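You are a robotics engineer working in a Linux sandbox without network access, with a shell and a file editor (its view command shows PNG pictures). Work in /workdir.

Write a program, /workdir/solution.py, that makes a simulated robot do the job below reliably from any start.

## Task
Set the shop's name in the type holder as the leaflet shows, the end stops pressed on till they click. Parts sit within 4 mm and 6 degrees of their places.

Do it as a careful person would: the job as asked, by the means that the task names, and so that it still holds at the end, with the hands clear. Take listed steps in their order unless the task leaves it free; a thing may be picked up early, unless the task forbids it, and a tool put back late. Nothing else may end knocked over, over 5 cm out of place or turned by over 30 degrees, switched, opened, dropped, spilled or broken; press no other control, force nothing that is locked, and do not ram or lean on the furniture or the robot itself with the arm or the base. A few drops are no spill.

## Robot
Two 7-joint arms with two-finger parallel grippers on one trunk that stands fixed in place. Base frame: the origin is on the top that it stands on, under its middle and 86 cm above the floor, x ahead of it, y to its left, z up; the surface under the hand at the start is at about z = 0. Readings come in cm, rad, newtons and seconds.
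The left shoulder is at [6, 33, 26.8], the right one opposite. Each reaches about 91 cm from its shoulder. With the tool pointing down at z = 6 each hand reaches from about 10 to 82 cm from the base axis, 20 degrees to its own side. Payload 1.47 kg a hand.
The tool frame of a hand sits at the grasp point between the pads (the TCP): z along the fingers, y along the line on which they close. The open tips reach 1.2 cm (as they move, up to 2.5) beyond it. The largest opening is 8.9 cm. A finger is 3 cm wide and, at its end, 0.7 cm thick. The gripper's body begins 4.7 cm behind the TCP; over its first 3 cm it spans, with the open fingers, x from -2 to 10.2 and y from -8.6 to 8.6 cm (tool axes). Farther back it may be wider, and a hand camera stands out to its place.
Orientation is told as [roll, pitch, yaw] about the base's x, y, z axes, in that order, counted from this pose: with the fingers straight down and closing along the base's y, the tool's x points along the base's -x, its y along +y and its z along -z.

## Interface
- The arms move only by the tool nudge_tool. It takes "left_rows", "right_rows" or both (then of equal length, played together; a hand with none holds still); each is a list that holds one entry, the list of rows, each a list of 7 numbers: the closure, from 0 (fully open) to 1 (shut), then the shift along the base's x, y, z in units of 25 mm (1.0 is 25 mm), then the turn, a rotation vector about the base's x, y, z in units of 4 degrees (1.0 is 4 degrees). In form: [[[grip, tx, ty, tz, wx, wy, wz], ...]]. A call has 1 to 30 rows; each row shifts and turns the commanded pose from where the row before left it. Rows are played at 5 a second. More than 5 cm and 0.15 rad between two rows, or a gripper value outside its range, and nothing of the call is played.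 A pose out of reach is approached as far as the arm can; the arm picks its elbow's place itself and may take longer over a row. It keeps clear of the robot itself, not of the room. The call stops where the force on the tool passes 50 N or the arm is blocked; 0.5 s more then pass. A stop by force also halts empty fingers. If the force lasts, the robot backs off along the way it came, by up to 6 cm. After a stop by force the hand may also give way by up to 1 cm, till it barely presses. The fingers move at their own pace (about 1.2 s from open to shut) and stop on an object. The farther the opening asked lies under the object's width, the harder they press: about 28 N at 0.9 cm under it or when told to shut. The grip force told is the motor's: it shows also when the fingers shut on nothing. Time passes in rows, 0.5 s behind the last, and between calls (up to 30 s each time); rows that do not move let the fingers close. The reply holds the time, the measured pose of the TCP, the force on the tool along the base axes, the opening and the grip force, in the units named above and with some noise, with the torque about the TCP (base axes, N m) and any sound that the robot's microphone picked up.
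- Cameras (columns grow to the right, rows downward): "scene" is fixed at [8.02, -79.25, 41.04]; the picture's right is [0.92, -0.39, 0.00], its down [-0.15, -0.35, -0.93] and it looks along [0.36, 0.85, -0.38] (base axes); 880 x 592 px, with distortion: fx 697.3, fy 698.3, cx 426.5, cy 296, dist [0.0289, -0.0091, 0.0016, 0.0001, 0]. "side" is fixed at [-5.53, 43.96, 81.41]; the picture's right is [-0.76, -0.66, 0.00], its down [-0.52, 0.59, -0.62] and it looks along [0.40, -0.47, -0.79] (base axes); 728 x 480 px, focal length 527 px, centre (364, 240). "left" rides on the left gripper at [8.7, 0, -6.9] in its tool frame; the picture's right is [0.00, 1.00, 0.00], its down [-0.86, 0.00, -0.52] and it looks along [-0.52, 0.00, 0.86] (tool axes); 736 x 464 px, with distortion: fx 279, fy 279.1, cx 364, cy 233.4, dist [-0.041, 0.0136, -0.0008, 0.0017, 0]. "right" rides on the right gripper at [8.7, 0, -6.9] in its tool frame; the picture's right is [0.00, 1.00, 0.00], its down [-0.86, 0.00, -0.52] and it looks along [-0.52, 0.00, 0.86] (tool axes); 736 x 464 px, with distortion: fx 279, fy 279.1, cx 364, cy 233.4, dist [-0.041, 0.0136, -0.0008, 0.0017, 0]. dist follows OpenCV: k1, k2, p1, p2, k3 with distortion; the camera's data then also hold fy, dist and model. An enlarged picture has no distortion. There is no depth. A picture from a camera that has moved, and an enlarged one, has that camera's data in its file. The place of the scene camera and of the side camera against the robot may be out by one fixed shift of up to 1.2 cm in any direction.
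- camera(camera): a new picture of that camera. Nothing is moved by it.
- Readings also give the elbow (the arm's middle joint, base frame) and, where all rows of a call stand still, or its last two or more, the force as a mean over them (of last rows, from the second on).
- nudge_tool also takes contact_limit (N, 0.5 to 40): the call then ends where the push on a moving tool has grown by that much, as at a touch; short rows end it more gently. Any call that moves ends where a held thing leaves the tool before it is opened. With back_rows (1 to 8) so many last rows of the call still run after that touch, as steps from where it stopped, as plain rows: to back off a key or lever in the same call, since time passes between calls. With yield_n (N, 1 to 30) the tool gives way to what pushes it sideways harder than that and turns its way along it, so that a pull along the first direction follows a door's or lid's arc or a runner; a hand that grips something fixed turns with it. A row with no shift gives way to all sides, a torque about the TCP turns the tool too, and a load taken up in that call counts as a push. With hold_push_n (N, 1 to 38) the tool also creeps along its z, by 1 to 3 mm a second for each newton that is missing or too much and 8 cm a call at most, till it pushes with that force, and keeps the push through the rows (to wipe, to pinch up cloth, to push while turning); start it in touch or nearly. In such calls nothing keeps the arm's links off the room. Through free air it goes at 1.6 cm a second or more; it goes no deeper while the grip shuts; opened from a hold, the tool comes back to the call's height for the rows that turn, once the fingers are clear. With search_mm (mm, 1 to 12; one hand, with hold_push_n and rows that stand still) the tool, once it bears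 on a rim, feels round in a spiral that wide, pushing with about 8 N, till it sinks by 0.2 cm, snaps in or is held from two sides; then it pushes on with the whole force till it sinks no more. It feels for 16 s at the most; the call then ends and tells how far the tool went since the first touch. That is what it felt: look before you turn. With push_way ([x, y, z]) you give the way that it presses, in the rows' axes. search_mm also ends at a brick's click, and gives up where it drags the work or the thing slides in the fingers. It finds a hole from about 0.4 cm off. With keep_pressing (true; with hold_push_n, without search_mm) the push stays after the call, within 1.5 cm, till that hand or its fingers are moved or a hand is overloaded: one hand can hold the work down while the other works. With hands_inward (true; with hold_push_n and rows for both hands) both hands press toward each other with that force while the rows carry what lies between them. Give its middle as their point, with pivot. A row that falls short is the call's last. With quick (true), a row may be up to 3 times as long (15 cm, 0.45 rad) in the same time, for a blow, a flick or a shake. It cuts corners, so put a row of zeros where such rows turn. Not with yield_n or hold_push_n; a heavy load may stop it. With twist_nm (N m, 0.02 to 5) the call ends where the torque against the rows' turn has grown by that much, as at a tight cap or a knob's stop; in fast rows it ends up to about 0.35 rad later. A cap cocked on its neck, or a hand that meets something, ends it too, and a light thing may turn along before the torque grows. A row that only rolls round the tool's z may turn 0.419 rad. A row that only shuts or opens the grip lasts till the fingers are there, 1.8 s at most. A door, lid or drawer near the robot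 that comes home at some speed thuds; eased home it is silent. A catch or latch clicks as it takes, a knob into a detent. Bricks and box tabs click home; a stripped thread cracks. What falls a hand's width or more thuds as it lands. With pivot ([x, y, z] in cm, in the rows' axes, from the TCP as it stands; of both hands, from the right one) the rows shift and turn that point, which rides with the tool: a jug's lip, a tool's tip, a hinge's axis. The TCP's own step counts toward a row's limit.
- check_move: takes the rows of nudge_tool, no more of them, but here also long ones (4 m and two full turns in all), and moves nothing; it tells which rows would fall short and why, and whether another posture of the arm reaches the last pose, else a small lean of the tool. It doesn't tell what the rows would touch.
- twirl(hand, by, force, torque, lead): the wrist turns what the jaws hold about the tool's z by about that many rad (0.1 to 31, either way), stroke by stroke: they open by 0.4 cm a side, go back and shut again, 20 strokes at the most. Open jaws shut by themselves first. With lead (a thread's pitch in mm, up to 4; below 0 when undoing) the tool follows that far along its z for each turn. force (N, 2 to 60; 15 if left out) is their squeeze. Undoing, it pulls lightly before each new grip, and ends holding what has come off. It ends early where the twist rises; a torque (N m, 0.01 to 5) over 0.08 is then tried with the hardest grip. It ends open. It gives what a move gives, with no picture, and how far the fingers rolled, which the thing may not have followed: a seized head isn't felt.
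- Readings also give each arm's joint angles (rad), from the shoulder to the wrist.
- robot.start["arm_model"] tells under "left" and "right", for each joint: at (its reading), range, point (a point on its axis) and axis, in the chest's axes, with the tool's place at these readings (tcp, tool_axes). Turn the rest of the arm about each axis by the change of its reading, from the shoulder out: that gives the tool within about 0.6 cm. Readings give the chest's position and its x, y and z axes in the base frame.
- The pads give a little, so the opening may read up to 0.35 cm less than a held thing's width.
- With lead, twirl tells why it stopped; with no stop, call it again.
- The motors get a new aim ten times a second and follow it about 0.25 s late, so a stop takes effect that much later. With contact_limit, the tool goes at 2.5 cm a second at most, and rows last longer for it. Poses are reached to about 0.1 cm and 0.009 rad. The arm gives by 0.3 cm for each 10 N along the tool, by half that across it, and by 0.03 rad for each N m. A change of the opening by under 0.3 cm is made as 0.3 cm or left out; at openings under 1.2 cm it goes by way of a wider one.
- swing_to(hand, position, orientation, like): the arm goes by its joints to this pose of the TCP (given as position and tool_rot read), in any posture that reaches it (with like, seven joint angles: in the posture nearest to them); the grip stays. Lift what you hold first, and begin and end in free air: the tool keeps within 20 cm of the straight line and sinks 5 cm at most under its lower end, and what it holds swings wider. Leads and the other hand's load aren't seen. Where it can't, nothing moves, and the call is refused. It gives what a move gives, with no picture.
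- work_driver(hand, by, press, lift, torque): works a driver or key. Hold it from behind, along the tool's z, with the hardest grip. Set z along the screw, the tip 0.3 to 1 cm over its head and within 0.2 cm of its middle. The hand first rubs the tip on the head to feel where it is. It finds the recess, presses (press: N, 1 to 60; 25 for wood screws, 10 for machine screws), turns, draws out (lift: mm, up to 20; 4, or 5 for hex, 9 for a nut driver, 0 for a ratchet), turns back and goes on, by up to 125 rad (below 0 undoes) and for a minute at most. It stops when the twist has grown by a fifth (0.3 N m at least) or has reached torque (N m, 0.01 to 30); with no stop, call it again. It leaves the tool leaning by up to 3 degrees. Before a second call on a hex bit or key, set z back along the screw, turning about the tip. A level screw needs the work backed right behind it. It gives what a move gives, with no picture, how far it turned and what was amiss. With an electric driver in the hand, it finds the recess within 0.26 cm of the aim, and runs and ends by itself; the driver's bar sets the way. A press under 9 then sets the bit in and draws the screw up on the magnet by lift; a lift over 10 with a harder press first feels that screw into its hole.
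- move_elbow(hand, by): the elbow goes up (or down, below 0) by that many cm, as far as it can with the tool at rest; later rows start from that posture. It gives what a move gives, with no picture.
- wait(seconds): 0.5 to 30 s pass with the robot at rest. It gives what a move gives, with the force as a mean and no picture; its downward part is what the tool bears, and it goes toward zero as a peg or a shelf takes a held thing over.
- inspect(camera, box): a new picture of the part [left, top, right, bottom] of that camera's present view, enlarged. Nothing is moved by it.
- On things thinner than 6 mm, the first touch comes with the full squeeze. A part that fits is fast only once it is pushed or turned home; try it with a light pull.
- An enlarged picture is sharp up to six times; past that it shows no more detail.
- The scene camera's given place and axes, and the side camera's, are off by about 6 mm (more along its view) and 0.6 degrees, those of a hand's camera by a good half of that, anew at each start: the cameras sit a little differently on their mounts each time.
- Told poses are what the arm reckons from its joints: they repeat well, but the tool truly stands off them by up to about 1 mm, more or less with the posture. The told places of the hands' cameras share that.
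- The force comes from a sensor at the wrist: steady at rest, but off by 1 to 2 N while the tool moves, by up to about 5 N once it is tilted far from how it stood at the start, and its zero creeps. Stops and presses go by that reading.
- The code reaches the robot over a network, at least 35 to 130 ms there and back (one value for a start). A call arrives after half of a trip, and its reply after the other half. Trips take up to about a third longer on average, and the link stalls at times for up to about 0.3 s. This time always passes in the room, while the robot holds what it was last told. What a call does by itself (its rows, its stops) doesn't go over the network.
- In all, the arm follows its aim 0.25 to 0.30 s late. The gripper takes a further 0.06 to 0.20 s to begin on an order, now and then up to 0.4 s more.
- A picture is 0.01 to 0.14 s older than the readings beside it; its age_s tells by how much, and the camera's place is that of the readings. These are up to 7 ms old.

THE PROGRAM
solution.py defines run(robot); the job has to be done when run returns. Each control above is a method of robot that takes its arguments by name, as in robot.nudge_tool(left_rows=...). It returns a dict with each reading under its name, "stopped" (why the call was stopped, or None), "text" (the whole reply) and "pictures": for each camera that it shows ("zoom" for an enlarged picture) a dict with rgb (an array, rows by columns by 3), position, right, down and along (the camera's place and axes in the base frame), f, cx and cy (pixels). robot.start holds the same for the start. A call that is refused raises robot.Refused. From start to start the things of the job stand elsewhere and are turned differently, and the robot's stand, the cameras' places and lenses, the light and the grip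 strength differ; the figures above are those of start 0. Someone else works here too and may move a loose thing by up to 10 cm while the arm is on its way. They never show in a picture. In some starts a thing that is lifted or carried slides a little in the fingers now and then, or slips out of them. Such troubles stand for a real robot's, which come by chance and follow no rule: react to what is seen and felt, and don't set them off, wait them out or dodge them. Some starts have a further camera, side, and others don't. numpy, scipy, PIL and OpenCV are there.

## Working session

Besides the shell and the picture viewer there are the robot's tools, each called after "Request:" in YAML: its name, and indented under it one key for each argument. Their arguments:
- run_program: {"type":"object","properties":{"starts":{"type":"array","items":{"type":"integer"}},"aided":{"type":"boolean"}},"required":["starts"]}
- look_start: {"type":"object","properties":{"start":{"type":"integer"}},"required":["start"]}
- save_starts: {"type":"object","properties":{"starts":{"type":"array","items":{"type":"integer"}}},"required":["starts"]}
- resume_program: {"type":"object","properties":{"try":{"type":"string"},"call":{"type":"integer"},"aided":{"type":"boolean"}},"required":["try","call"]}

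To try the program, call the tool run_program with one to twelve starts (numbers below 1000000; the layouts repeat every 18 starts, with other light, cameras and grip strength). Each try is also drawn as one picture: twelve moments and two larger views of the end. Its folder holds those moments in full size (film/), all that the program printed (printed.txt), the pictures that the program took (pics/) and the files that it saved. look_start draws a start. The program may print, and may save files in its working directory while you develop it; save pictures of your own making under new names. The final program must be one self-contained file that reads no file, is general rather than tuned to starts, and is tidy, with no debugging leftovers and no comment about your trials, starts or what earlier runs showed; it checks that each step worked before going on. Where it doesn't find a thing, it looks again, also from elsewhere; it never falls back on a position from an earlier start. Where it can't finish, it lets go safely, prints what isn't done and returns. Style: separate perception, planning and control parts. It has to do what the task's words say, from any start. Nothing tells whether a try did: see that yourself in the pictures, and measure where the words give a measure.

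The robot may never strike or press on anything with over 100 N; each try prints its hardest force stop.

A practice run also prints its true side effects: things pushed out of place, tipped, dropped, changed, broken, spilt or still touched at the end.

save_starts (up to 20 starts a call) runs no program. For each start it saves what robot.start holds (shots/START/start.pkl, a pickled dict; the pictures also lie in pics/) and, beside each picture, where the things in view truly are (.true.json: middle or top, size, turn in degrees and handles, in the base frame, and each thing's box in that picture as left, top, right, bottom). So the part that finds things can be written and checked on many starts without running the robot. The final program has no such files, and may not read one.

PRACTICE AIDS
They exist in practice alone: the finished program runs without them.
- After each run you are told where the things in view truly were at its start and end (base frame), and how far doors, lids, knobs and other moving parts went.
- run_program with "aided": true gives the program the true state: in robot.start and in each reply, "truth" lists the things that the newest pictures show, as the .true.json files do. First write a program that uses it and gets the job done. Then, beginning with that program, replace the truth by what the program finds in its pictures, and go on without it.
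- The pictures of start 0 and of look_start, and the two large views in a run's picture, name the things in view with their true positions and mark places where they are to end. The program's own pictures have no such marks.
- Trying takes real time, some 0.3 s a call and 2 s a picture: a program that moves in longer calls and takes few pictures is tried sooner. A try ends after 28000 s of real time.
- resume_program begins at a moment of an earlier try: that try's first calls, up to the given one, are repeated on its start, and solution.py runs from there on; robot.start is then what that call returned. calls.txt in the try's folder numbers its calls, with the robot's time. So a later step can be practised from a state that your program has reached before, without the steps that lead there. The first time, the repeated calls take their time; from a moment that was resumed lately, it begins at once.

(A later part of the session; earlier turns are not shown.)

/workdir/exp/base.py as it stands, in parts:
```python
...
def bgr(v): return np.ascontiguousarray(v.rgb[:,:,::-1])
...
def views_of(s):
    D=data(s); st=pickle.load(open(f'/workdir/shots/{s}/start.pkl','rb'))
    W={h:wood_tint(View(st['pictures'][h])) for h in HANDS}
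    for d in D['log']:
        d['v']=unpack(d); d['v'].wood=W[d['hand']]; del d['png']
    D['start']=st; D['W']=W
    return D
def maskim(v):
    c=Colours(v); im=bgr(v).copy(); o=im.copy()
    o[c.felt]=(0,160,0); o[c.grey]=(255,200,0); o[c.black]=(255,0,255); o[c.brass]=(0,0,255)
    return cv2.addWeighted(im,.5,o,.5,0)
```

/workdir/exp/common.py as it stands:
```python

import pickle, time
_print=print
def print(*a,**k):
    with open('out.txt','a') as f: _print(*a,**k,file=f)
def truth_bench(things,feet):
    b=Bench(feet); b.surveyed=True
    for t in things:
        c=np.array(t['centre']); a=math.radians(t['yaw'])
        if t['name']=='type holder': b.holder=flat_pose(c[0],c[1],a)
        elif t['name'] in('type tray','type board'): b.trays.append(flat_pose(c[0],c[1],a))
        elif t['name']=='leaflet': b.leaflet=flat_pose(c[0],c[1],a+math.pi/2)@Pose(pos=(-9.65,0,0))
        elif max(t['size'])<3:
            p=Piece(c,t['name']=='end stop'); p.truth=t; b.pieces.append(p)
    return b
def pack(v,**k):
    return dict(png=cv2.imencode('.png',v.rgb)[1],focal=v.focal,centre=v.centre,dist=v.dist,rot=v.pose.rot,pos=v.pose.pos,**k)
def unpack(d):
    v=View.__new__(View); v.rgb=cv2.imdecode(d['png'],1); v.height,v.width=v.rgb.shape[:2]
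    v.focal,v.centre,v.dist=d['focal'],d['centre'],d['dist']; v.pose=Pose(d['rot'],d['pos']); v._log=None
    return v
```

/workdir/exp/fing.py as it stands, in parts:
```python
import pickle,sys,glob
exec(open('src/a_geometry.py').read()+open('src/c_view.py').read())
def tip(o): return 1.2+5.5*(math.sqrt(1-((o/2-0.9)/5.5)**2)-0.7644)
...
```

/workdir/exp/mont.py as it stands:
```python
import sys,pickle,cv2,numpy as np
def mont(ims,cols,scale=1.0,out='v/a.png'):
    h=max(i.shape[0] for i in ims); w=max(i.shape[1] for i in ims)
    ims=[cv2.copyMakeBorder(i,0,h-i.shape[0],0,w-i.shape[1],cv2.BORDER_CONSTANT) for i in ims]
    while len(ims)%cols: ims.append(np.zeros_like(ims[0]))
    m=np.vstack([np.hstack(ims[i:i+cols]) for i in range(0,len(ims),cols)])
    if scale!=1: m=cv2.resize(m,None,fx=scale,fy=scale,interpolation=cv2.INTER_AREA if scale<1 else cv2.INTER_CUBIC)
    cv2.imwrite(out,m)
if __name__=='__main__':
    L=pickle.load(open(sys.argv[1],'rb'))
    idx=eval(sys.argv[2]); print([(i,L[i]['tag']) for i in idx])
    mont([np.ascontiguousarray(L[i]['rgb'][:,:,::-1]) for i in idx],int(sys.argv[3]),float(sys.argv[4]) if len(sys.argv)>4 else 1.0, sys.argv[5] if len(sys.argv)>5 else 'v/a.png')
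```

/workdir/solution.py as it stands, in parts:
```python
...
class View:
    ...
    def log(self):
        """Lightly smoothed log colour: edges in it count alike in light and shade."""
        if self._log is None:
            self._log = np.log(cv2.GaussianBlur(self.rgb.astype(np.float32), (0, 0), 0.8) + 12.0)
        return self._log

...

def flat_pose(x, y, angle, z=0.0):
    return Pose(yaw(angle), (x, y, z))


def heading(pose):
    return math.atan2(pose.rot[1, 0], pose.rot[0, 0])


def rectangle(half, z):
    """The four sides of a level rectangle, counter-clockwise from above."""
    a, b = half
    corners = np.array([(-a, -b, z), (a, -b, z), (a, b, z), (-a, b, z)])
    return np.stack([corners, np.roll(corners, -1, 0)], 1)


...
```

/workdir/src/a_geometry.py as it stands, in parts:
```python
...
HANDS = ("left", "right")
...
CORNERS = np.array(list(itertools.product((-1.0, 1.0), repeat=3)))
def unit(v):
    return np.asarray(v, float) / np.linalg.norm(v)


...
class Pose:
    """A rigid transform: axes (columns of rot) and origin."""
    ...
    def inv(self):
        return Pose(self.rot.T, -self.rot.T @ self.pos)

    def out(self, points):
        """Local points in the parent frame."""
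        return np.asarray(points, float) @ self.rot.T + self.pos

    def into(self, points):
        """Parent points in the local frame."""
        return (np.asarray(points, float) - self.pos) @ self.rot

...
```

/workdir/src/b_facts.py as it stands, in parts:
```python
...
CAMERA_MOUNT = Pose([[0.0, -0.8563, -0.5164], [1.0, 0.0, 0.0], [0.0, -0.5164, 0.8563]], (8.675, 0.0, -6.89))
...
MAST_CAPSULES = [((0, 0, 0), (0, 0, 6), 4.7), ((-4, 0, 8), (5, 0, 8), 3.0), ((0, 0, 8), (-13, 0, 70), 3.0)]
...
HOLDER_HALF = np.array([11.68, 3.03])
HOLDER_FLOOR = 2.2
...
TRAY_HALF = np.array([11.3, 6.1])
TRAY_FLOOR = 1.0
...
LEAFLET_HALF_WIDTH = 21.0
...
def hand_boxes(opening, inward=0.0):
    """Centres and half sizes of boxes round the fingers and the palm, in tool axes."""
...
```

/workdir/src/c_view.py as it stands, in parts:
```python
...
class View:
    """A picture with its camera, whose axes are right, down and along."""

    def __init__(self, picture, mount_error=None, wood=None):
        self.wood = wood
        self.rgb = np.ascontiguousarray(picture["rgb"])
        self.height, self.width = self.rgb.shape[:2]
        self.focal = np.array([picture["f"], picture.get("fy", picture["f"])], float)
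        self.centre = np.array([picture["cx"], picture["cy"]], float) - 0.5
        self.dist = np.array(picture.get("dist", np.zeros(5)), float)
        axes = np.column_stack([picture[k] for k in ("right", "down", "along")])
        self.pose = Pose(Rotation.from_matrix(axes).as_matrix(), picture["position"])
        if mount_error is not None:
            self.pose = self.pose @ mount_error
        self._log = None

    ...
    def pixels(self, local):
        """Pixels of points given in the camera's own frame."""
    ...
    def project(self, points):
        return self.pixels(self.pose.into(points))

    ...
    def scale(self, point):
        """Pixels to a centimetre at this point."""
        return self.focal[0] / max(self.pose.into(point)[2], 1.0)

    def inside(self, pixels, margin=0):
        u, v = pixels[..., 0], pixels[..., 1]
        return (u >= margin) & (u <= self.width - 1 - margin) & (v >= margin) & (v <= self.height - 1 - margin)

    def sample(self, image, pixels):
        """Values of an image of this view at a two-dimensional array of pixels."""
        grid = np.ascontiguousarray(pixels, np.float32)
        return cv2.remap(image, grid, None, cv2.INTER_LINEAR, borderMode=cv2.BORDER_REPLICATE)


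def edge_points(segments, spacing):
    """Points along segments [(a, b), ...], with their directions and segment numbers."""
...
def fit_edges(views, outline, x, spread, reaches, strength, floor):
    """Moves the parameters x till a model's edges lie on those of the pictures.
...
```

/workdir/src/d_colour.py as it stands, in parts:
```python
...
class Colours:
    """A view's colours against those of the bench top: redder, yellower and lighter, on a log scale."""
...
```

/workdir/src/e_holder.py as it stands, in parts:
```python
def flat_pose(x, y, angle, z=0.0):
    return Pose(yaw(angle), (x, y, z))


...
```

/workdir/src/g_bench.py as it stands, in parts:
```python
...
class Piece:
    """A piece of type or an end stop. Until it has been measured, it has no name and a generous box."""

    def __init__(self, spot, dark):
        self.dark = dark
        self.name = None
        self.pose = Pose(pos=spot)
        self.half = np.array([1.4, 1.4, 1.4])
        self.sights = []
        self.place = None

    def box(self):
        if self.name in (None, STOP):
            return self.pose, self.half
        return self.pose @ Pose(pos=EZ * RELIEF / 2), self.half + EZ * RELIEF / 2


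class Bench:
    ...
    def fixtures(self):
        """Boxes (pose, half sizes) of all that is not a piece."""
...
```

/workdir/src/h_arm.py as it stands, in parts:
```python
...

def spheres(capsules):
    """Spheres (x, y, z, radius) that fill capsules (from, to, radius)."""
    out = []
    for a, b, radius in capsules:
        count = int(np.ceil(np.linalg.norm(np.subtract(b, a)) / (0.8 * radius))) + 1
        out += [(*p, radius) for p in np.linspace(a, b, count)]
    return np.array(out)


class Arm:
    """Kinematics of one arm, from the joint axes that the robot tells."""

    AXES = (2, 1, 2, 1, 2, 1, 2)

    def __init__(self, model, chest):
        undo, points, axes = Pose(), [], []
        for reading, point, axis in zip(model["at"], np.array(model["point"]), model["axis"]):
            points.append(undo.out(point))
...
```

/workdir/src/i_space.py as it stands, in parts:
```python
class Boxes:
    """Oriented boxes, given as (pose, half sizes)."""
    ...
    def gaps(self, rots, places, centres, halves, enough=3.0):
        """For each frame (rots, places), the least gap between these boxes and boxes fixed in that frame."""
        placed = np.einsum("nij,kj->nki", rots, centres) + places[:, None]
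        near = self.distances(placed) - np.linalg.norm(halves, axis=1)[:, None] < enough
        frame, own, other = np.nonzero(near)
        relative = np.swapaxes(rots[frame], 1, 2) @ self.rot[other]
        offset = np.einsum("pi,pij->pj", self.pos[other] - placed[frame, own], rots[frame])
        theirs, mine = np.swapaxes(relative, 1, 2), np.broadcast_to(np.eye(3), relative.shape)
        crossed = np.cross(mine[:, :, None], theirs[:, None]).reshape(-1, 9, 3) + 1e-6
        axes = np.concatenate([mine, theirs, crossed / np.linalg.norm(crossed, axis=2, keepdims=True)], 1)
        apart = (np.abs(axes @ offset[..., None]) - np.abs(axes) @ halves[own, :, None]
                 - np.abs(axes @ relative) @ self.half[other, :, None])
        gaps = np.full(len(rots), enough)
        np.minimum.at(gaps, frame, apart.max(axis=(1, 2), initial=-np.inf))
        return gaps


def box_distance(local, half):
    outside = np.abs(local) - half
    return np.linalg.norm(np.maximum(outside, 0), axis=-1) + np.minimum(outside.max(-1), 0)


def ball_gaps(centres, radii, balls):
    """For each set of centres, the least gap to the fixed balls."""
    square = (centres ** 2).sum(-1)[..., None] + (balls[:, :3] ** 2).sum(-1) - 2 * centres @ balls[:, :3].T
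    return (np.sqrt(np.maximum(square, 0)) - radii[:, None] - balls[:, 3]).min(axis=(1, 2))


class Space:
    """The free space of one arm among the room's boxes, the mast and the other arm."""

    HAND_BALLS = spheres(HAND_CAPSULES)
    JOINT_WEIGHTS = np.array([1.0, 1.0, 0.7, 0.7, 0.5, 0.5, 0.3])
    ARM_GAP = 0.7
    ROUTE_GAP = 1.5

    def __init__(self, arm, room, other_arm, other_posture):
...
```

View /workdir/v/a.png

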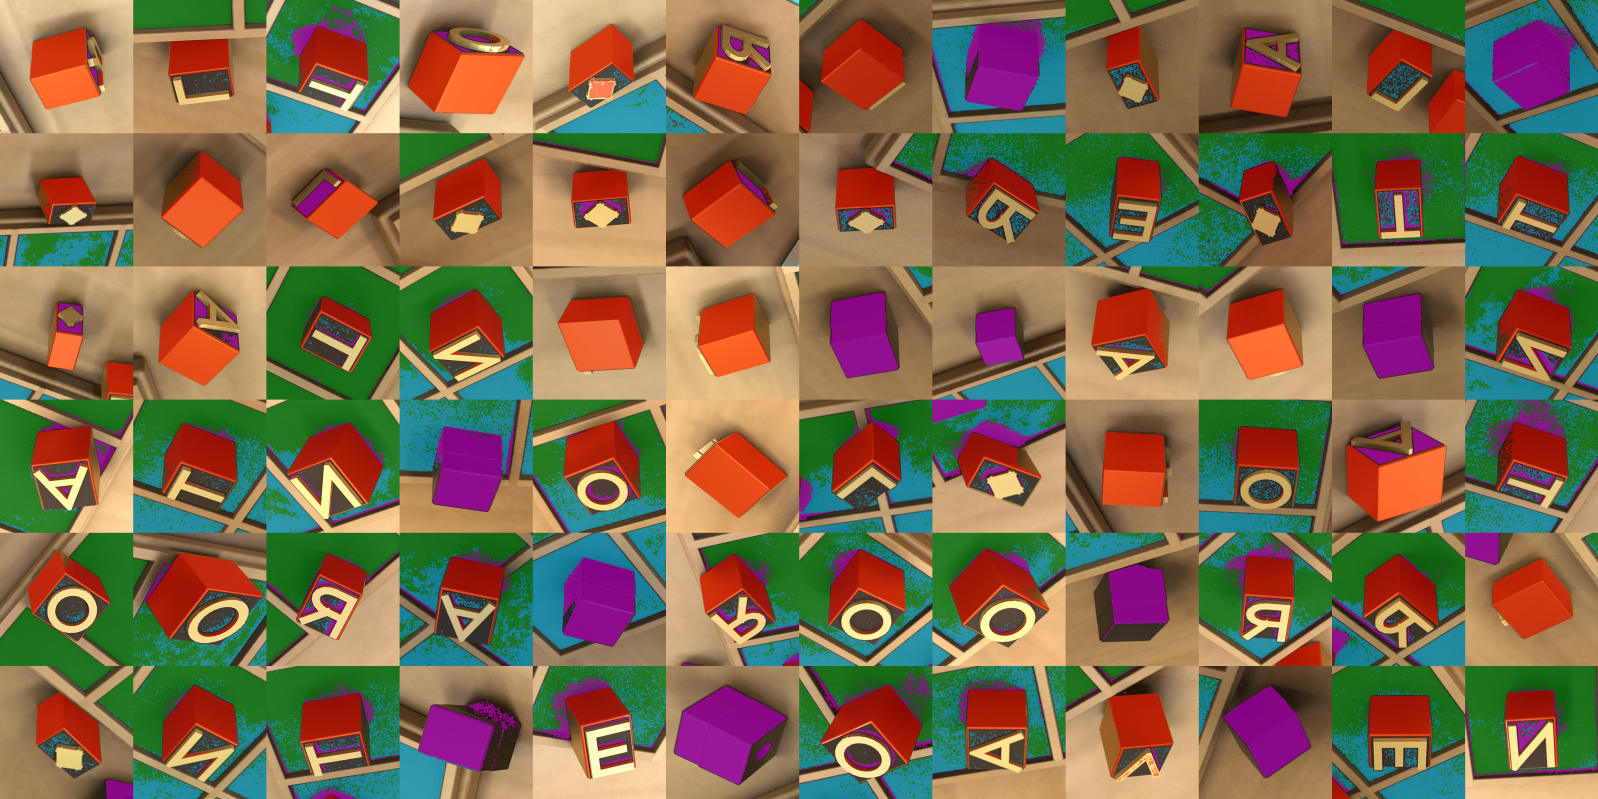

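View /workdir/v/b.png

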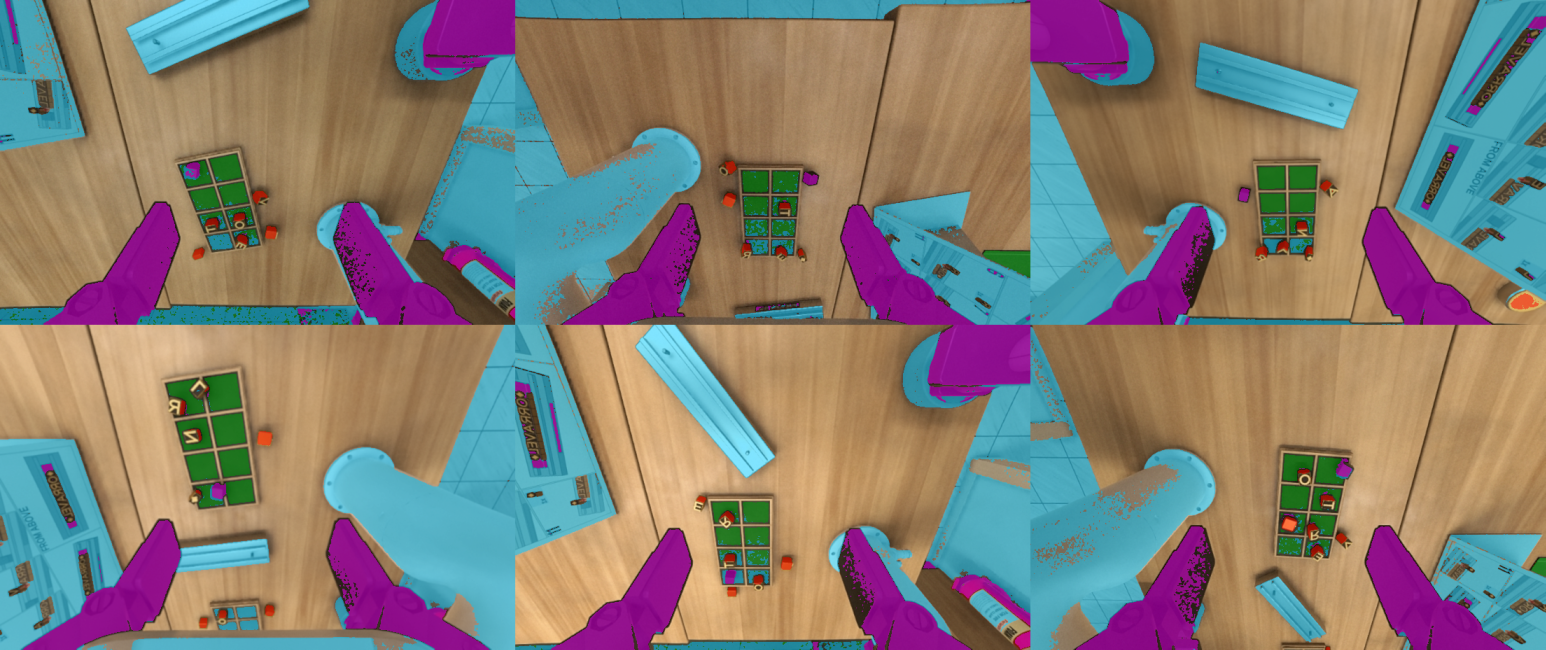

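```bash
cd /workdir && cat > exp/m.py <<'E'
exec(open('exp/base.py').read())
A=[];B=[]
rng=np.random.default_rng(0)
for s in range(12):
    D=views_of(s)
    for d in D['log']:
        if d['tag']=='piece' and d['truth']['name']=='end stop':
            v=d['v']; t=d['truth']; c=np.array(t['centre'])
            lg=np.log(cv2.GaussianBlur(v.rgb.astype(np.float32),(0,0),2.0)+3)
            C=Colours(v); ref=np.median(v.log[...,1]-C.light)
            F=np.dstack([lg[...,0]-lg[...,1]-v.wood[0]*1.06,lg[...,1]-lg[...,2]-v.wood[1]*1.07,lg[...,1]-ref])
            p=v.project(c); sc=v.scale(c); yy,xx=np.mgrid[:v.height,:v.width]; r=np.hypot(xx-p[0],yy-p[1])/sc
            ins=r<.9; out=(r>1.8)&(r<2.5)
            if t['tilt']==0:
                m=np.zeros(r.shape,np.uint8); cv2.fillConvexPoly(m,cv2.convexHull(v.project(flat_pose(c[0],c[1],math.radians(t['yaw']),c[2]).out(CORNERS*1.03)).astype(np.int32)),1)
                ins=cv2.erode(m,np.ones((21,21)))>0; out=(cv2.dilate(m,np.ones((25,25)))==0)&(r<2.3)
            A.append(F[ins][rng.choice(ins.sum(),400)]); B.append(F[out][rng.choice(out.sum(),600)])
A=np.vstack(A);B=np.vstack(B)
ims=[]
for i,j,xr,yr in((0,2,(-.8,.6),(-3.5,.5)),(1,2,(-.8,.8),(-3.5,.5)),(0,1,(-.8,.6),(-.8,.8))):
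    im=np.zeros((500,500,3),np.float32)
    for X,ch in((A,2),(B,1)):
        im[...,ch]=np.log1p(np.histogram2d(X[:,j],X[:,i],500,[yr,xr])[0][::-1])*160
    im=np.clip(im,0,255).astype(np.uint8)
    for x in np.arange(-.8,.8,.2):
        u=int((x-xr[0])/(xr[1]-xr[0])*500); im[:,min(max(u,0),499),0]=200; cv2.putText(im,'%.1f'%x,(u,495),0,.4,(255,255,255))
    for y in np.arange(yr[0],yr[1],.5 if j==2 else .2):
        w=499-int((y-yr[0])/(yr[1]-yr[0])*500); im[w,:,0]=200; cv2.putText(im,'%.1f'%y,(0,w),0,.4,(255,255,255))
    ims.append(im)
mont(ims,3)
E
python3 exp/m.py
```

```text
(no output)
```

View /workdir/v/a.png

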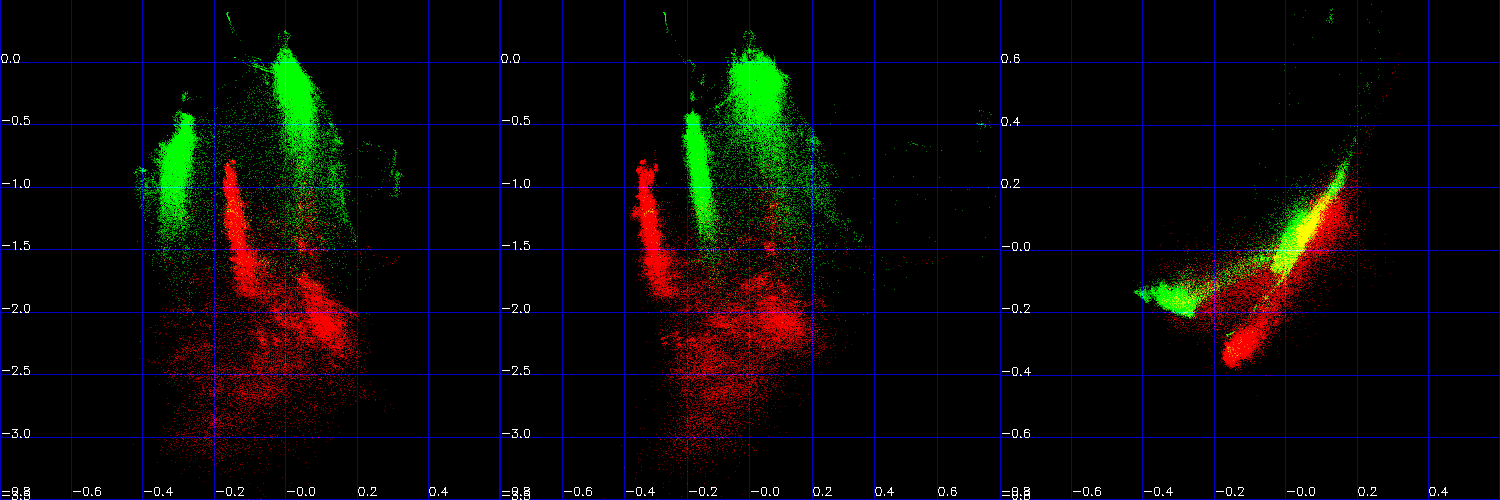

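```bash
cd /workdir && cat > src/d_colour.py <<'E'


def log_colours(view, blur):
    log = np.log(cv2.GaussianBlur(view.rgb.astype(np.float32), (0, 0), blur) + 3.0)
    return log[..., 0] - log[..., 1], log[..., 1] - log[..., 2], log[..., 1]


def wood_tint(view):
    """The bench top's colour in this camera, as log red over green and log green over blue."""
    red, yellow, light = (channel[:view.height // 2] for channel in log_colours(view, 1.0))
    wooden = (red > 0.06) & (yellow > 0.12) & (red + light < 5.52)
    wooden &= light >= np.median(light[wooden])
    return np.array([np.median(red[wooden]), np.median(yellow[wooden])])


class Colours:
    """A view's materials, told by how much redder, yellower and lighter than the bench top they are."""

    def __init__(self, view, blur):
        red, yellow, light = log_colours(view, blur)
        red, yellow = red - view.wood[0], yellow - view.wood[1]
        wooden = (np.abs(red + 0.03) < 0.15) & (np.abs(yellow) < 0.14)
        light = light - np.percentile(light[wooden] if wooden.mean() > 0.01 else light, 75)
        self.light, self.yellow = light, yellow
        self.wood = wooden & (light > -1.0)
        self.felt = (red < -0.22) & (yellow > -0.25) & (yellow < 0.05) & (light > -1.9) & (light < -0.25)
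        self.brass = (yellow > 0.16) & (yellow > 0.3 + 1.1 * red)
        bluish = (yellow < -0.21 + 0.3 * red) & (red > -0.22) & (light < -0.7)
        self.black = ((light < -1.62) | bluish) & ~self.felt & ~self.brass
        self.grey = (red > -0.27) & (red < -0.06) & (yellow < -0.14 * view.wood[1] / 0.32) & ~self.felt & (light > -1.3)
E
python3 - <<'E'
s=open('src/i_space.py').read()
i=s.index('class Space:')
boxes=s[:i].rstrip('\n')+'\n'; open('src/i_space.py','w').write('\n\n'+s[i:])
boxes=boxes.replace('''        return gaps


def box_distance''','''        return gaps

    def hide(self, eye, points):
        """Whether a box stands between the eye and each point."""
        start = np.einsum("mi,mij->mj", eye - self.pos, self.rot)
        way = np.einsum("...i,mij->...mj", points - eye, self.rot, optimize=True) + 1e-9
        a, b = (-self.half - start) / way, (self.half - start) / way
        enter, leave = np.minimum(a, b).max(-1), np.maximum(a, b).min(-1)
        return np.any((enter < leave) & (enter < 1) & (leave > 0), axis=-1)


def box_distance''')
boxes+='''

def balls_hide(balls, eye, points):
    """Whether a ball stands between the eye and each point."""
    way, offset = points - eye, balls[:, :3] - eye
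    length = np.linalg.norm(way, axis=-1, keepdims=True)
    along = way @ offset.T / length
    return np.any((along > 0) & (along < length) & ((offset ** 2).sum(1) - along ** 2 < balls[:, 3] ** 2), axis=-1)
'''
h=open('src/h_arm.py').read()
i,j=h.index('def spheres'),h.index('class Arm:')
sp=h[i:j]; open('src/h_arm.py','w').write(h[:i]+h[j:])
e=open('src/e_holder.py').read()
i,j=e.index('def flat_pose'),e.index('def rectangle')
fp=e[i:j]
g=open('src/a_geometry.py').read()
open('src/a_geometry.py','w').write(g+'\n\n'+fp.rstrip('\n')+'\n'+boxes+'\n\n'+sp.rstrip('\n')+'\n')
s=open('src/c_view.py').read()
s=s.replace('''    def __init__(self, picture, mount_error=None, wood=None):
        self.wood = wood
''','''    def __init__(self, picture, mount_error=None, wood=None, fingers=None, links=None):
        self.wood, self.fingers, self.links = wood, fingers, links
''')
s=s.replace('''    def sample(self, image, pixels):''','''    def shows(self, points, margin=2):
        """Whether these points are in the picture and not behind a part of the robot."""
        local, eye = self.pose.into(points), self.pose.pos
        ahead = local[..., 2] > np.maximum(0.55 * np.linalg.norm(local[..., :2], axis=-1), 1.0)
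        shown = ahead & self.inside(self.pixels(local), margin)
        shown[shown] = ~(self.fingers.hide(eye, points[shown]) | balls_hide(self.links, eye, points[shown]))
        return shown

    def sample(self, image, pixels):''')
open('src/c_view.py','w').write(s)
E
cat > src/e_holder.py <<'E'


# --------------------------------------------------------------------------
# Perception: the bench's layout
# --------------------------------------------------------------------------

class Plan:
    """Views laid over one another on a level plane, seen from above; rows run along x, columns along y."""

    CELL = 0.2

    def __init__(self, views, x_range, y_range, blockers=None):
        self.views, self.origin = views, np.array([x_range[0], y_range[0]], float)
        self.xy = np.stack(np.meshgrid(np.arange(*x_range, self.CELL), np.arange(*y_range, self.CELL), indexing="ij"), -1)
        self.colours = [Colours(view, 0.9) for view in views]
        coarse = np.dstack([self.xy[::5, ::5], np.full(self.xy[::5, ::5].shape[:2], 1.3)])
        self.weights = []
        for view in views:
            shown = view.shows(coarse, 6)
            if blockers is not None:
                shown &= ~blockers.hide(view.pose.pos, coarse)
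            sight = view.pose.pos - coarse
            steep = sight[..., 2] / np.linalg.norm(sight, axis=2)
            weight = cv2.erode(shown.astype(np.float32), np.ones((3, 3))) * np.clip(2.5 * steep - 1.2, 0, 1)
            self.weights.append(np.kron(weight, np.ones((5, 5)))[:self.xy.shape[0], :self.xy.shape[1]])
        self.seen = sum(self.weights)

    def share(self, material, height, doubt=0.05):
        """For each cell, the share of the views that show this material there."""
        points = np.dstack([self.xy, np.full(self.xy.shape[:2], height)])
        total = sum(weight * view.sample(getattr(colours, material).astype(np.float32), view.project(points))
                    for view, colours, weight in zip(self.views, self.colours, self.weights))
        return (total / (self.seen + doubt)).astype(np.float32)

    def disc(self, radius):
        size = 2 * int(round(radius / self.CELL)) + 1
        return cv2.getStructuringElement(cv2.MORPH_ELLIPSE, (size, size))

    def rectangles(self, mask, size):
        """Poses of the patches that are rectangles of about this size, the best fit first."""
        found = []
        for contour in cv2.findContours(mask, cv2.RETR_EXTERNAL, cv2.CHAIN_APPROX_NONE)[0]:
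            corners = cv2.boxPoints(cv2.minAreaRect(contour))[:, ::-1] * self.CELL + self.origin
            sides = sorted((corners[1] - corners[0], corners[2] - corners[1]), key=np.linalg.norm, reverse=True)
            misfit = np.abs(np.linalg.norm(sides, axis=1) - size).max()
            if misfit < 2.5:
                found.append((misfit, flat_pose(*corners.mean(0), math.atan2(sides[0][1], sides[0][0]))))
        return [pose for _, pose in sorted(found, key=lambda item: item[0])]


def find_leaflet(views):
    """The middle of the leaflet's front edge: a long straight border with wood before it and paper behind."""
    plan = Plan(views, (28, 80), (-62, 62))
    paper, wood = plan.share("grey", 0.0), plan.share("wood", 0.0)
    middle = np.array(paper.shape[::-1]) / 2
    depth, length = int(2.0 / plan.CELL), int(2 * LEAFLET_HALF_WIDTH / plan.CELL)
    best = (0.25, None)
    for degrees in np.arange(-30.0, 30.5, 1.5):
        warp = cv2.getRotationMatrix2D(tuple(middle), degrees, 1.0)
        behind, before = (cv2.warpAffine(image, warp, paper.shape[::-1]) for image in (paper - wood, wood - paper))
        behind = np.minimum(*(cv2.blur(behind, (1, k * depth), anchor=(0, 0)) for k in (1, 5)))
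        before = cv2.blur(before, (1, depth), anchor=(0, depth - 1))
        score = cv2.blur(np.minimum(behind, before), (length, 1), borderType=cv2.BORDER_CONSTANT)
        _, value, _, at = cv2.minMaxLoc(score)
        if value > best[0]:
            column, row = cv2.invertAffineTransform(warp) @ (*at, 1.0)
            best = (value, flat_pose(*(plan.origin + np.array([row, column]) * plan.CELL), -math.radians(degrees)))
    return best[1]


def find_trays(plan):
    felt = (plan.share("felt", TRAY_FLOOR) > 0.45).astype(np.uint8)
    felt = cv2.morphologyEx(cv2.morphologyEx(felt, cv2.MORPH_OPEN, plan.disc(0.4)), cv2.MORPH_CLOSE, plan.disc(0.6))
    return plan.rectangles(felt, 2 * TRAY_HALF - 1.2)


def find_holder(plan):
    """The holder's rough pose; which way round it lies is left open."""
    steel = (plan.share("grey", HOLDER_FLOOR) > 0.5).astype(np.uint8)
    steel = cv2.morphologyEx(cv2.morphologyEx(steel, cv2.MORPH_CLOSE, plan.disc(0.6)), cv2.MORPH_OPEN, plan.disc(1.0))
    return next(iter(plan.rectangles(steel, 2 * HOLDER_HALF)), None)


def find_spots(plan, heights=(1.0, 1.6, 2.2)):
    """Places that may hold a piece, as (place, whether it is black, strength), the surest first."""
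    disc = plan.disc(0.8).astype(np.float32)
    layers = [(height, material == "black", cv2.filter2D(plan.share(material, height, 0.3), -1, disc / disc.sum()))
              for height in heights for material in ("brass", "black")]
    scores = np.array([layer / (0.42 if dark else 0.2) for _, dark, layer in layers])
    best, spots = scores.max(0), []
    while best.max() > 1.0 and len(spots) < 30:
        row, column = np.unravel_index(best.argmax(), best.shape)
        height, dark, _ = layers[scores[:, row, column].argmax()]
        near = np.linalg.norm(plan.xy - plan.xy[row, column], axis=2)
        weight = np.maximum(best - 0.5 * best[row, column], 0) * (near < 1.5)
        middle = np.tensordot(weight, plan.xy, 2) / weight.sum()
        spots.append((np.r_[middle, height], dark, best[row, column]))
        best[np.linalg.norm(plan.xy - middle, axis=2) < 2.3] = 0
    return spots


def rectangle(half, z):
    """The four sides of a level rectangle, counter-clockwise from above."""
    a, b = half
    corners = np.array([(-a, -b, z), (a, -b, z), (a, b, z), (-a, b, z)])
    return np.stack([corners, np.roll(corners, -1, 0)], 1)


def fit_holder(views, guess, slack, blockers=None):
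    """The holder's pose from the outline of its steel top against the wood, and how well it fits."""
    points, ways, _ = edge_points(rectangle(HOLDER_HALF, HOLDER_FLOOR - 0.05), 0.12)
    placed = guess.out(points)
    seen = [view.shows(placed) & (blockers is None or ~blockers.hide(view.pose.pos, placed)) for view in views]

    def outline(x, k):
        pose = views[k].pose.inv() @ flat_pose(*x)
        return pose.out(points), ways @ pose.rot.T, seen[k]

    scale = max(view.scale(guess.pos) for view in views)
    reaches = [int(max(4, slack * scale * k)) for k in (1.0, 0.6, 0.3, 0.1)] + [4]
    x, share = fit_edges(views, outline, [*guess.pos[:2], heading(guess), 0.0], [slack, slack, slack / 6, 0.03],
                         reaches, lambda slopes, k: slopes[..., 2] - slopes[..., 0], 0.02)
    return flat_pose(*x), share


def label_darkness(view, holder, side):
    """How much darker the middle of one long side is than its ends; None if the view doesn't show it."""
    x, z = np.meshgrid(np.linspace(-10.5, 10.5, 85), np.linspace(0.6, 1.7, 6))
    points = holder.out(np.dstack([x, np.full(x.shape, side * HOLDER_HALF[1]), z]))
    shown, middle, ends = view.shows(points), np.abs(x) < 5.0, np.abs(x) > 7.5
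    if side * unit(holder.into(view.pose.pos))[1] < 0.3 or min(shown[middle].mean(), shown[ends].mean()) < 0.3:
        return None
    light = view.sample(view.log[..., 0], view.project(points))
    return np.percentile(light[shown & ends], 30) - np.percentile(light[shown & middle], 30)
E
python3 - <<'E'
s=open('exp/base.py').read()
s=s.replace("d['v'].wood=W[d['hand']]; del d['png']","d['v'].wood=W[d['hand']]; del d['png']; dress(d['v'])")
s=s.replace("c=Colours(v);","c=Colours(v,1.2);")
s+='''
def dress(v,opening=8.89,err=None):
    tool=v.pose@CAMERA_MOUNT.inv()
    c,h=hand_boxes(opening); v.fingers=Boxes([(tool@Pose(pos=a),b+.15) for a,b in zip(c[2:],h[2:])])
    v.links=np.vstack([spheres(MAST_CAPSULES)]+[spheres([((6,y,2),(6,y,30),5.5)]) for y in(33,-33)])
    return v
def truth_of(D):
    th=list(D['truth'])
    for d in D['log']:
        if d['tag'].startswith('over') and d.get('truth'): th+=d['truth']
    for f in glob.glob('/workdir/shots/%d/pics/*.true.json'%D['s']): th+=json.load(open(f))['things']
    return list({(t['name'],tuple(t['centre'])):t for t in th}.values())
'''
s=s.replace("D['start']=st;","D['start']=st; D['s']=s;")
open('exp/base.py','w').write(s)
E
cat > exp/m.py <<'E'
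exec(open('exp/base.py').read())
def ang(a,b,m): return round((math.degrees(heading(a)-heading(b))+m/2)%m-m/2,1)
for s in range(18):
    st=pickle.load(open(f'/workdir/shots/{s}/start.pkl','rb'))
    V=[dress(View(st['pictures'][h])) for h in HANDS]
    for v in V: v.wood=wood_tint(v)
    th=[t for f in glob.glob('/workdir/shots/%d/pics/*.true.json'%s) for t in json.load(open(f))['things']]
    T=truth_bench(th,[]); t0=time.time(); L=find_leaflet(V)
    print(s,'leaflet',None if L is None else (T.leaflet.into(L.pos)[:2].round(1),ang(L,T.leaflet,360)),round(time.time()-t0,1),end=' ')
    if s>=12: print(); continue
    D=views_of(s); T=truth_bench(truth_of(D),[]); b=Bench([]); b.leaflet=L; b.surveyed=True
    O=[d['v'] for d in D['log'] if d['tag'].startswith('over')]
    t0=time.time(); plan=Plan(O,(0,54),(-58,58),Boxes(b.fixtures()[1:]))
    tr=find_trays(plan); H=find_holder(plan); sp=find_spots(plan); t1=time.time()
    print('trays',[min(((t.into(x.pos)[:2].round(2).tolist(),ang(x,t,180)) for t in T.trays),key=lambda a:abs(a[0][0])+abs(a[0][1])) for x in tr],end=' ')
    if H is not None:
        HV=[d['v'] for d in D['log'] if d['tag']=='holder']; H2,sh=fit_holder(HV,H,.5)
        print('holder',T.holder.into(H.pos)[:2].round(2),ang(H,T.holder,180),T.holder.into(H2.pos)[:2].round(2),ang(H2,T.holder,180),round(sh,2),[[round(float(x),2) for v in HV if (x:=label_darkness(v,T.holder,k)) is not None] for k in(-1,1)],end='')
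    P=np.array([p.pose.pos for p in T.pieces]); d=np.array([np.linalg.norm(P[:,:2]-x[0][:2],axis=1) for x in sp])
    print('\n    spots',len(sp),'maxerr',d.min(0).max().round(2),'zerr',np.abs(P[:,2]-[sp[i][0][2] for i in d.argmin(0)]).max().round(1),'weakest',round(min(sp[i][2] for i in d.argmin(0)),2),'dark ok',all(sp[i][1]==p.dark for i,p in zip(d.argmin(0),T.pieces)),'false',[(sp[i][0].round(0),sp[i][1],round(float(sp[i][2]),1)) for i in range(len(sp)) if d[i].min()>1.2],round(t1-t0,1))
E
python3 exp/m.py
```

```text
0 leaflet (array([0.6, 0.1]), -1.0) 0.2 trays [([-0.02, 0.15], 0.9), ([-0.1, 0.03], 0.2)] holder [0.03 0.14] -0.7 [0.08 0.1 ] -0.8 0.9 [[0.46], [0.01]]
    spots 13 maxerr 0.47 zerr 1.3 weakest 1.72 dark ok True false [] 1.0
1 leaflet (array([0.6, 0. ]), -0.5) 0.2 trays [([-0.06, 0.05], -0.3), ([-0.0, 0.0], 0.0)] holder [-0.01  0.03] -0.3 [-0.02  0.05] -0.5 0.98 [[0.59], [-0.01]]
    spots 13 maxerr 1.07 zerr 1.2 weakest 1.4 dark ok True false [] 0.6
2 leaflet (array([0.4, 0.1]), 0.5) 0.1 trays [([-0.04, 0.05], 0.3), ([0.1, -0.1], 0.0)] holder [ 0.   -0.13] -0.2 [-0.05 -0.01] -0.5 0.91 [[0.81], [-0.07]]
    spots 13 maxerr 0.48 zerr 1.2 weakest 1.91 dark ok True false [] 0.6
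3 leaflet (array([0.5, 0.4]), -0.5) 0.1 trays [([-0.02, 0.05], 0.7), ([-0.0, 0.1], 0.0)] holder [-0.06 -0.07] -0.1 [ 0.09 -0.04] 0.2 0.89 [[0.59], [0.05]]
    spots 13 maxerr 0.53 zerr 1.2 weakest 1.93 dark ok True false [] 0.6
4 leaflet (array([0.5, 0.2]), 0.0) 0.1 trays [([-0.1, 0.05], -0.2), ([-0.0, -0.1], 0.0)] holder [0.12 0.11] -0.2 [0.04 0.01] -0.3 0.91 [[0.48], [-0.0]]
    spots 13 maxerr 0.6 zerr 1.2 weakest 2.16 dark ok True false [] 0.6
5 leaflet (array([0.6, 0. ]), -0.5) 0.1 trays [([0.07, 0.03], 0.7), ([0.14, 0.06], 0.0)] holder [ 0.19 -0.08] -0.4 [ 0.11 -0.06] -0.4 0.91 [[0.55], [0.04]]
    spots 15 maxerr 0.42 zerr 1.3 weakest 2.1 dark ok True false [(array([17., 13.,  2.]), False, 1.1), (array([31.,  7.,  2.]), False, 1.1)] 0.7
6 leaflet None 0.1 trays [([-0.01, 0.01], -0.5), ([-0.1, -0.01], -0.2)] holder [0.   0.02] 0.6 [0.14 0.06] 0.5 0.89 [[0.62], [-0.02]]
    spots 13 maxerr 0.54 zerr 1.3 weakest 1.45 dark ok True false [] 0.6Traceback (most recent call last):
  File "/workdir/exp/m.py", line 9, in <module>
    print(s,'leaflet',None if L is None else (T.leaflet.into(L.pos)[:2].round(1),ang(L,T.leaflet,360)),round(time.time()-t0,1),end=' ')
                                              ^^^^^^^^^^^^^^
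AttributeError: 'NoneType' object has no attribute 'into'
```

```bash
cd /workdir && cat > exp/m2.py <<'E'
exec(open('exp/base.py').read())
ims=[]
for s in (6,7,12):
    st=pickle.load(open(f'/workdir/shots/{s}/start.pkl','rb'))
    V=[dress(View(st['pictures'][h])) for h in HANDS]
    for v in V: v.wood=wood_tint(v); ims.append(maskim(v))
    ims.append(cv2.resize(bgr(View(st['pictures']['scene'])),(736,464)))
mont(ims,3,.6)
E
python3 exp/m2.py
```

```text
(no output)
```

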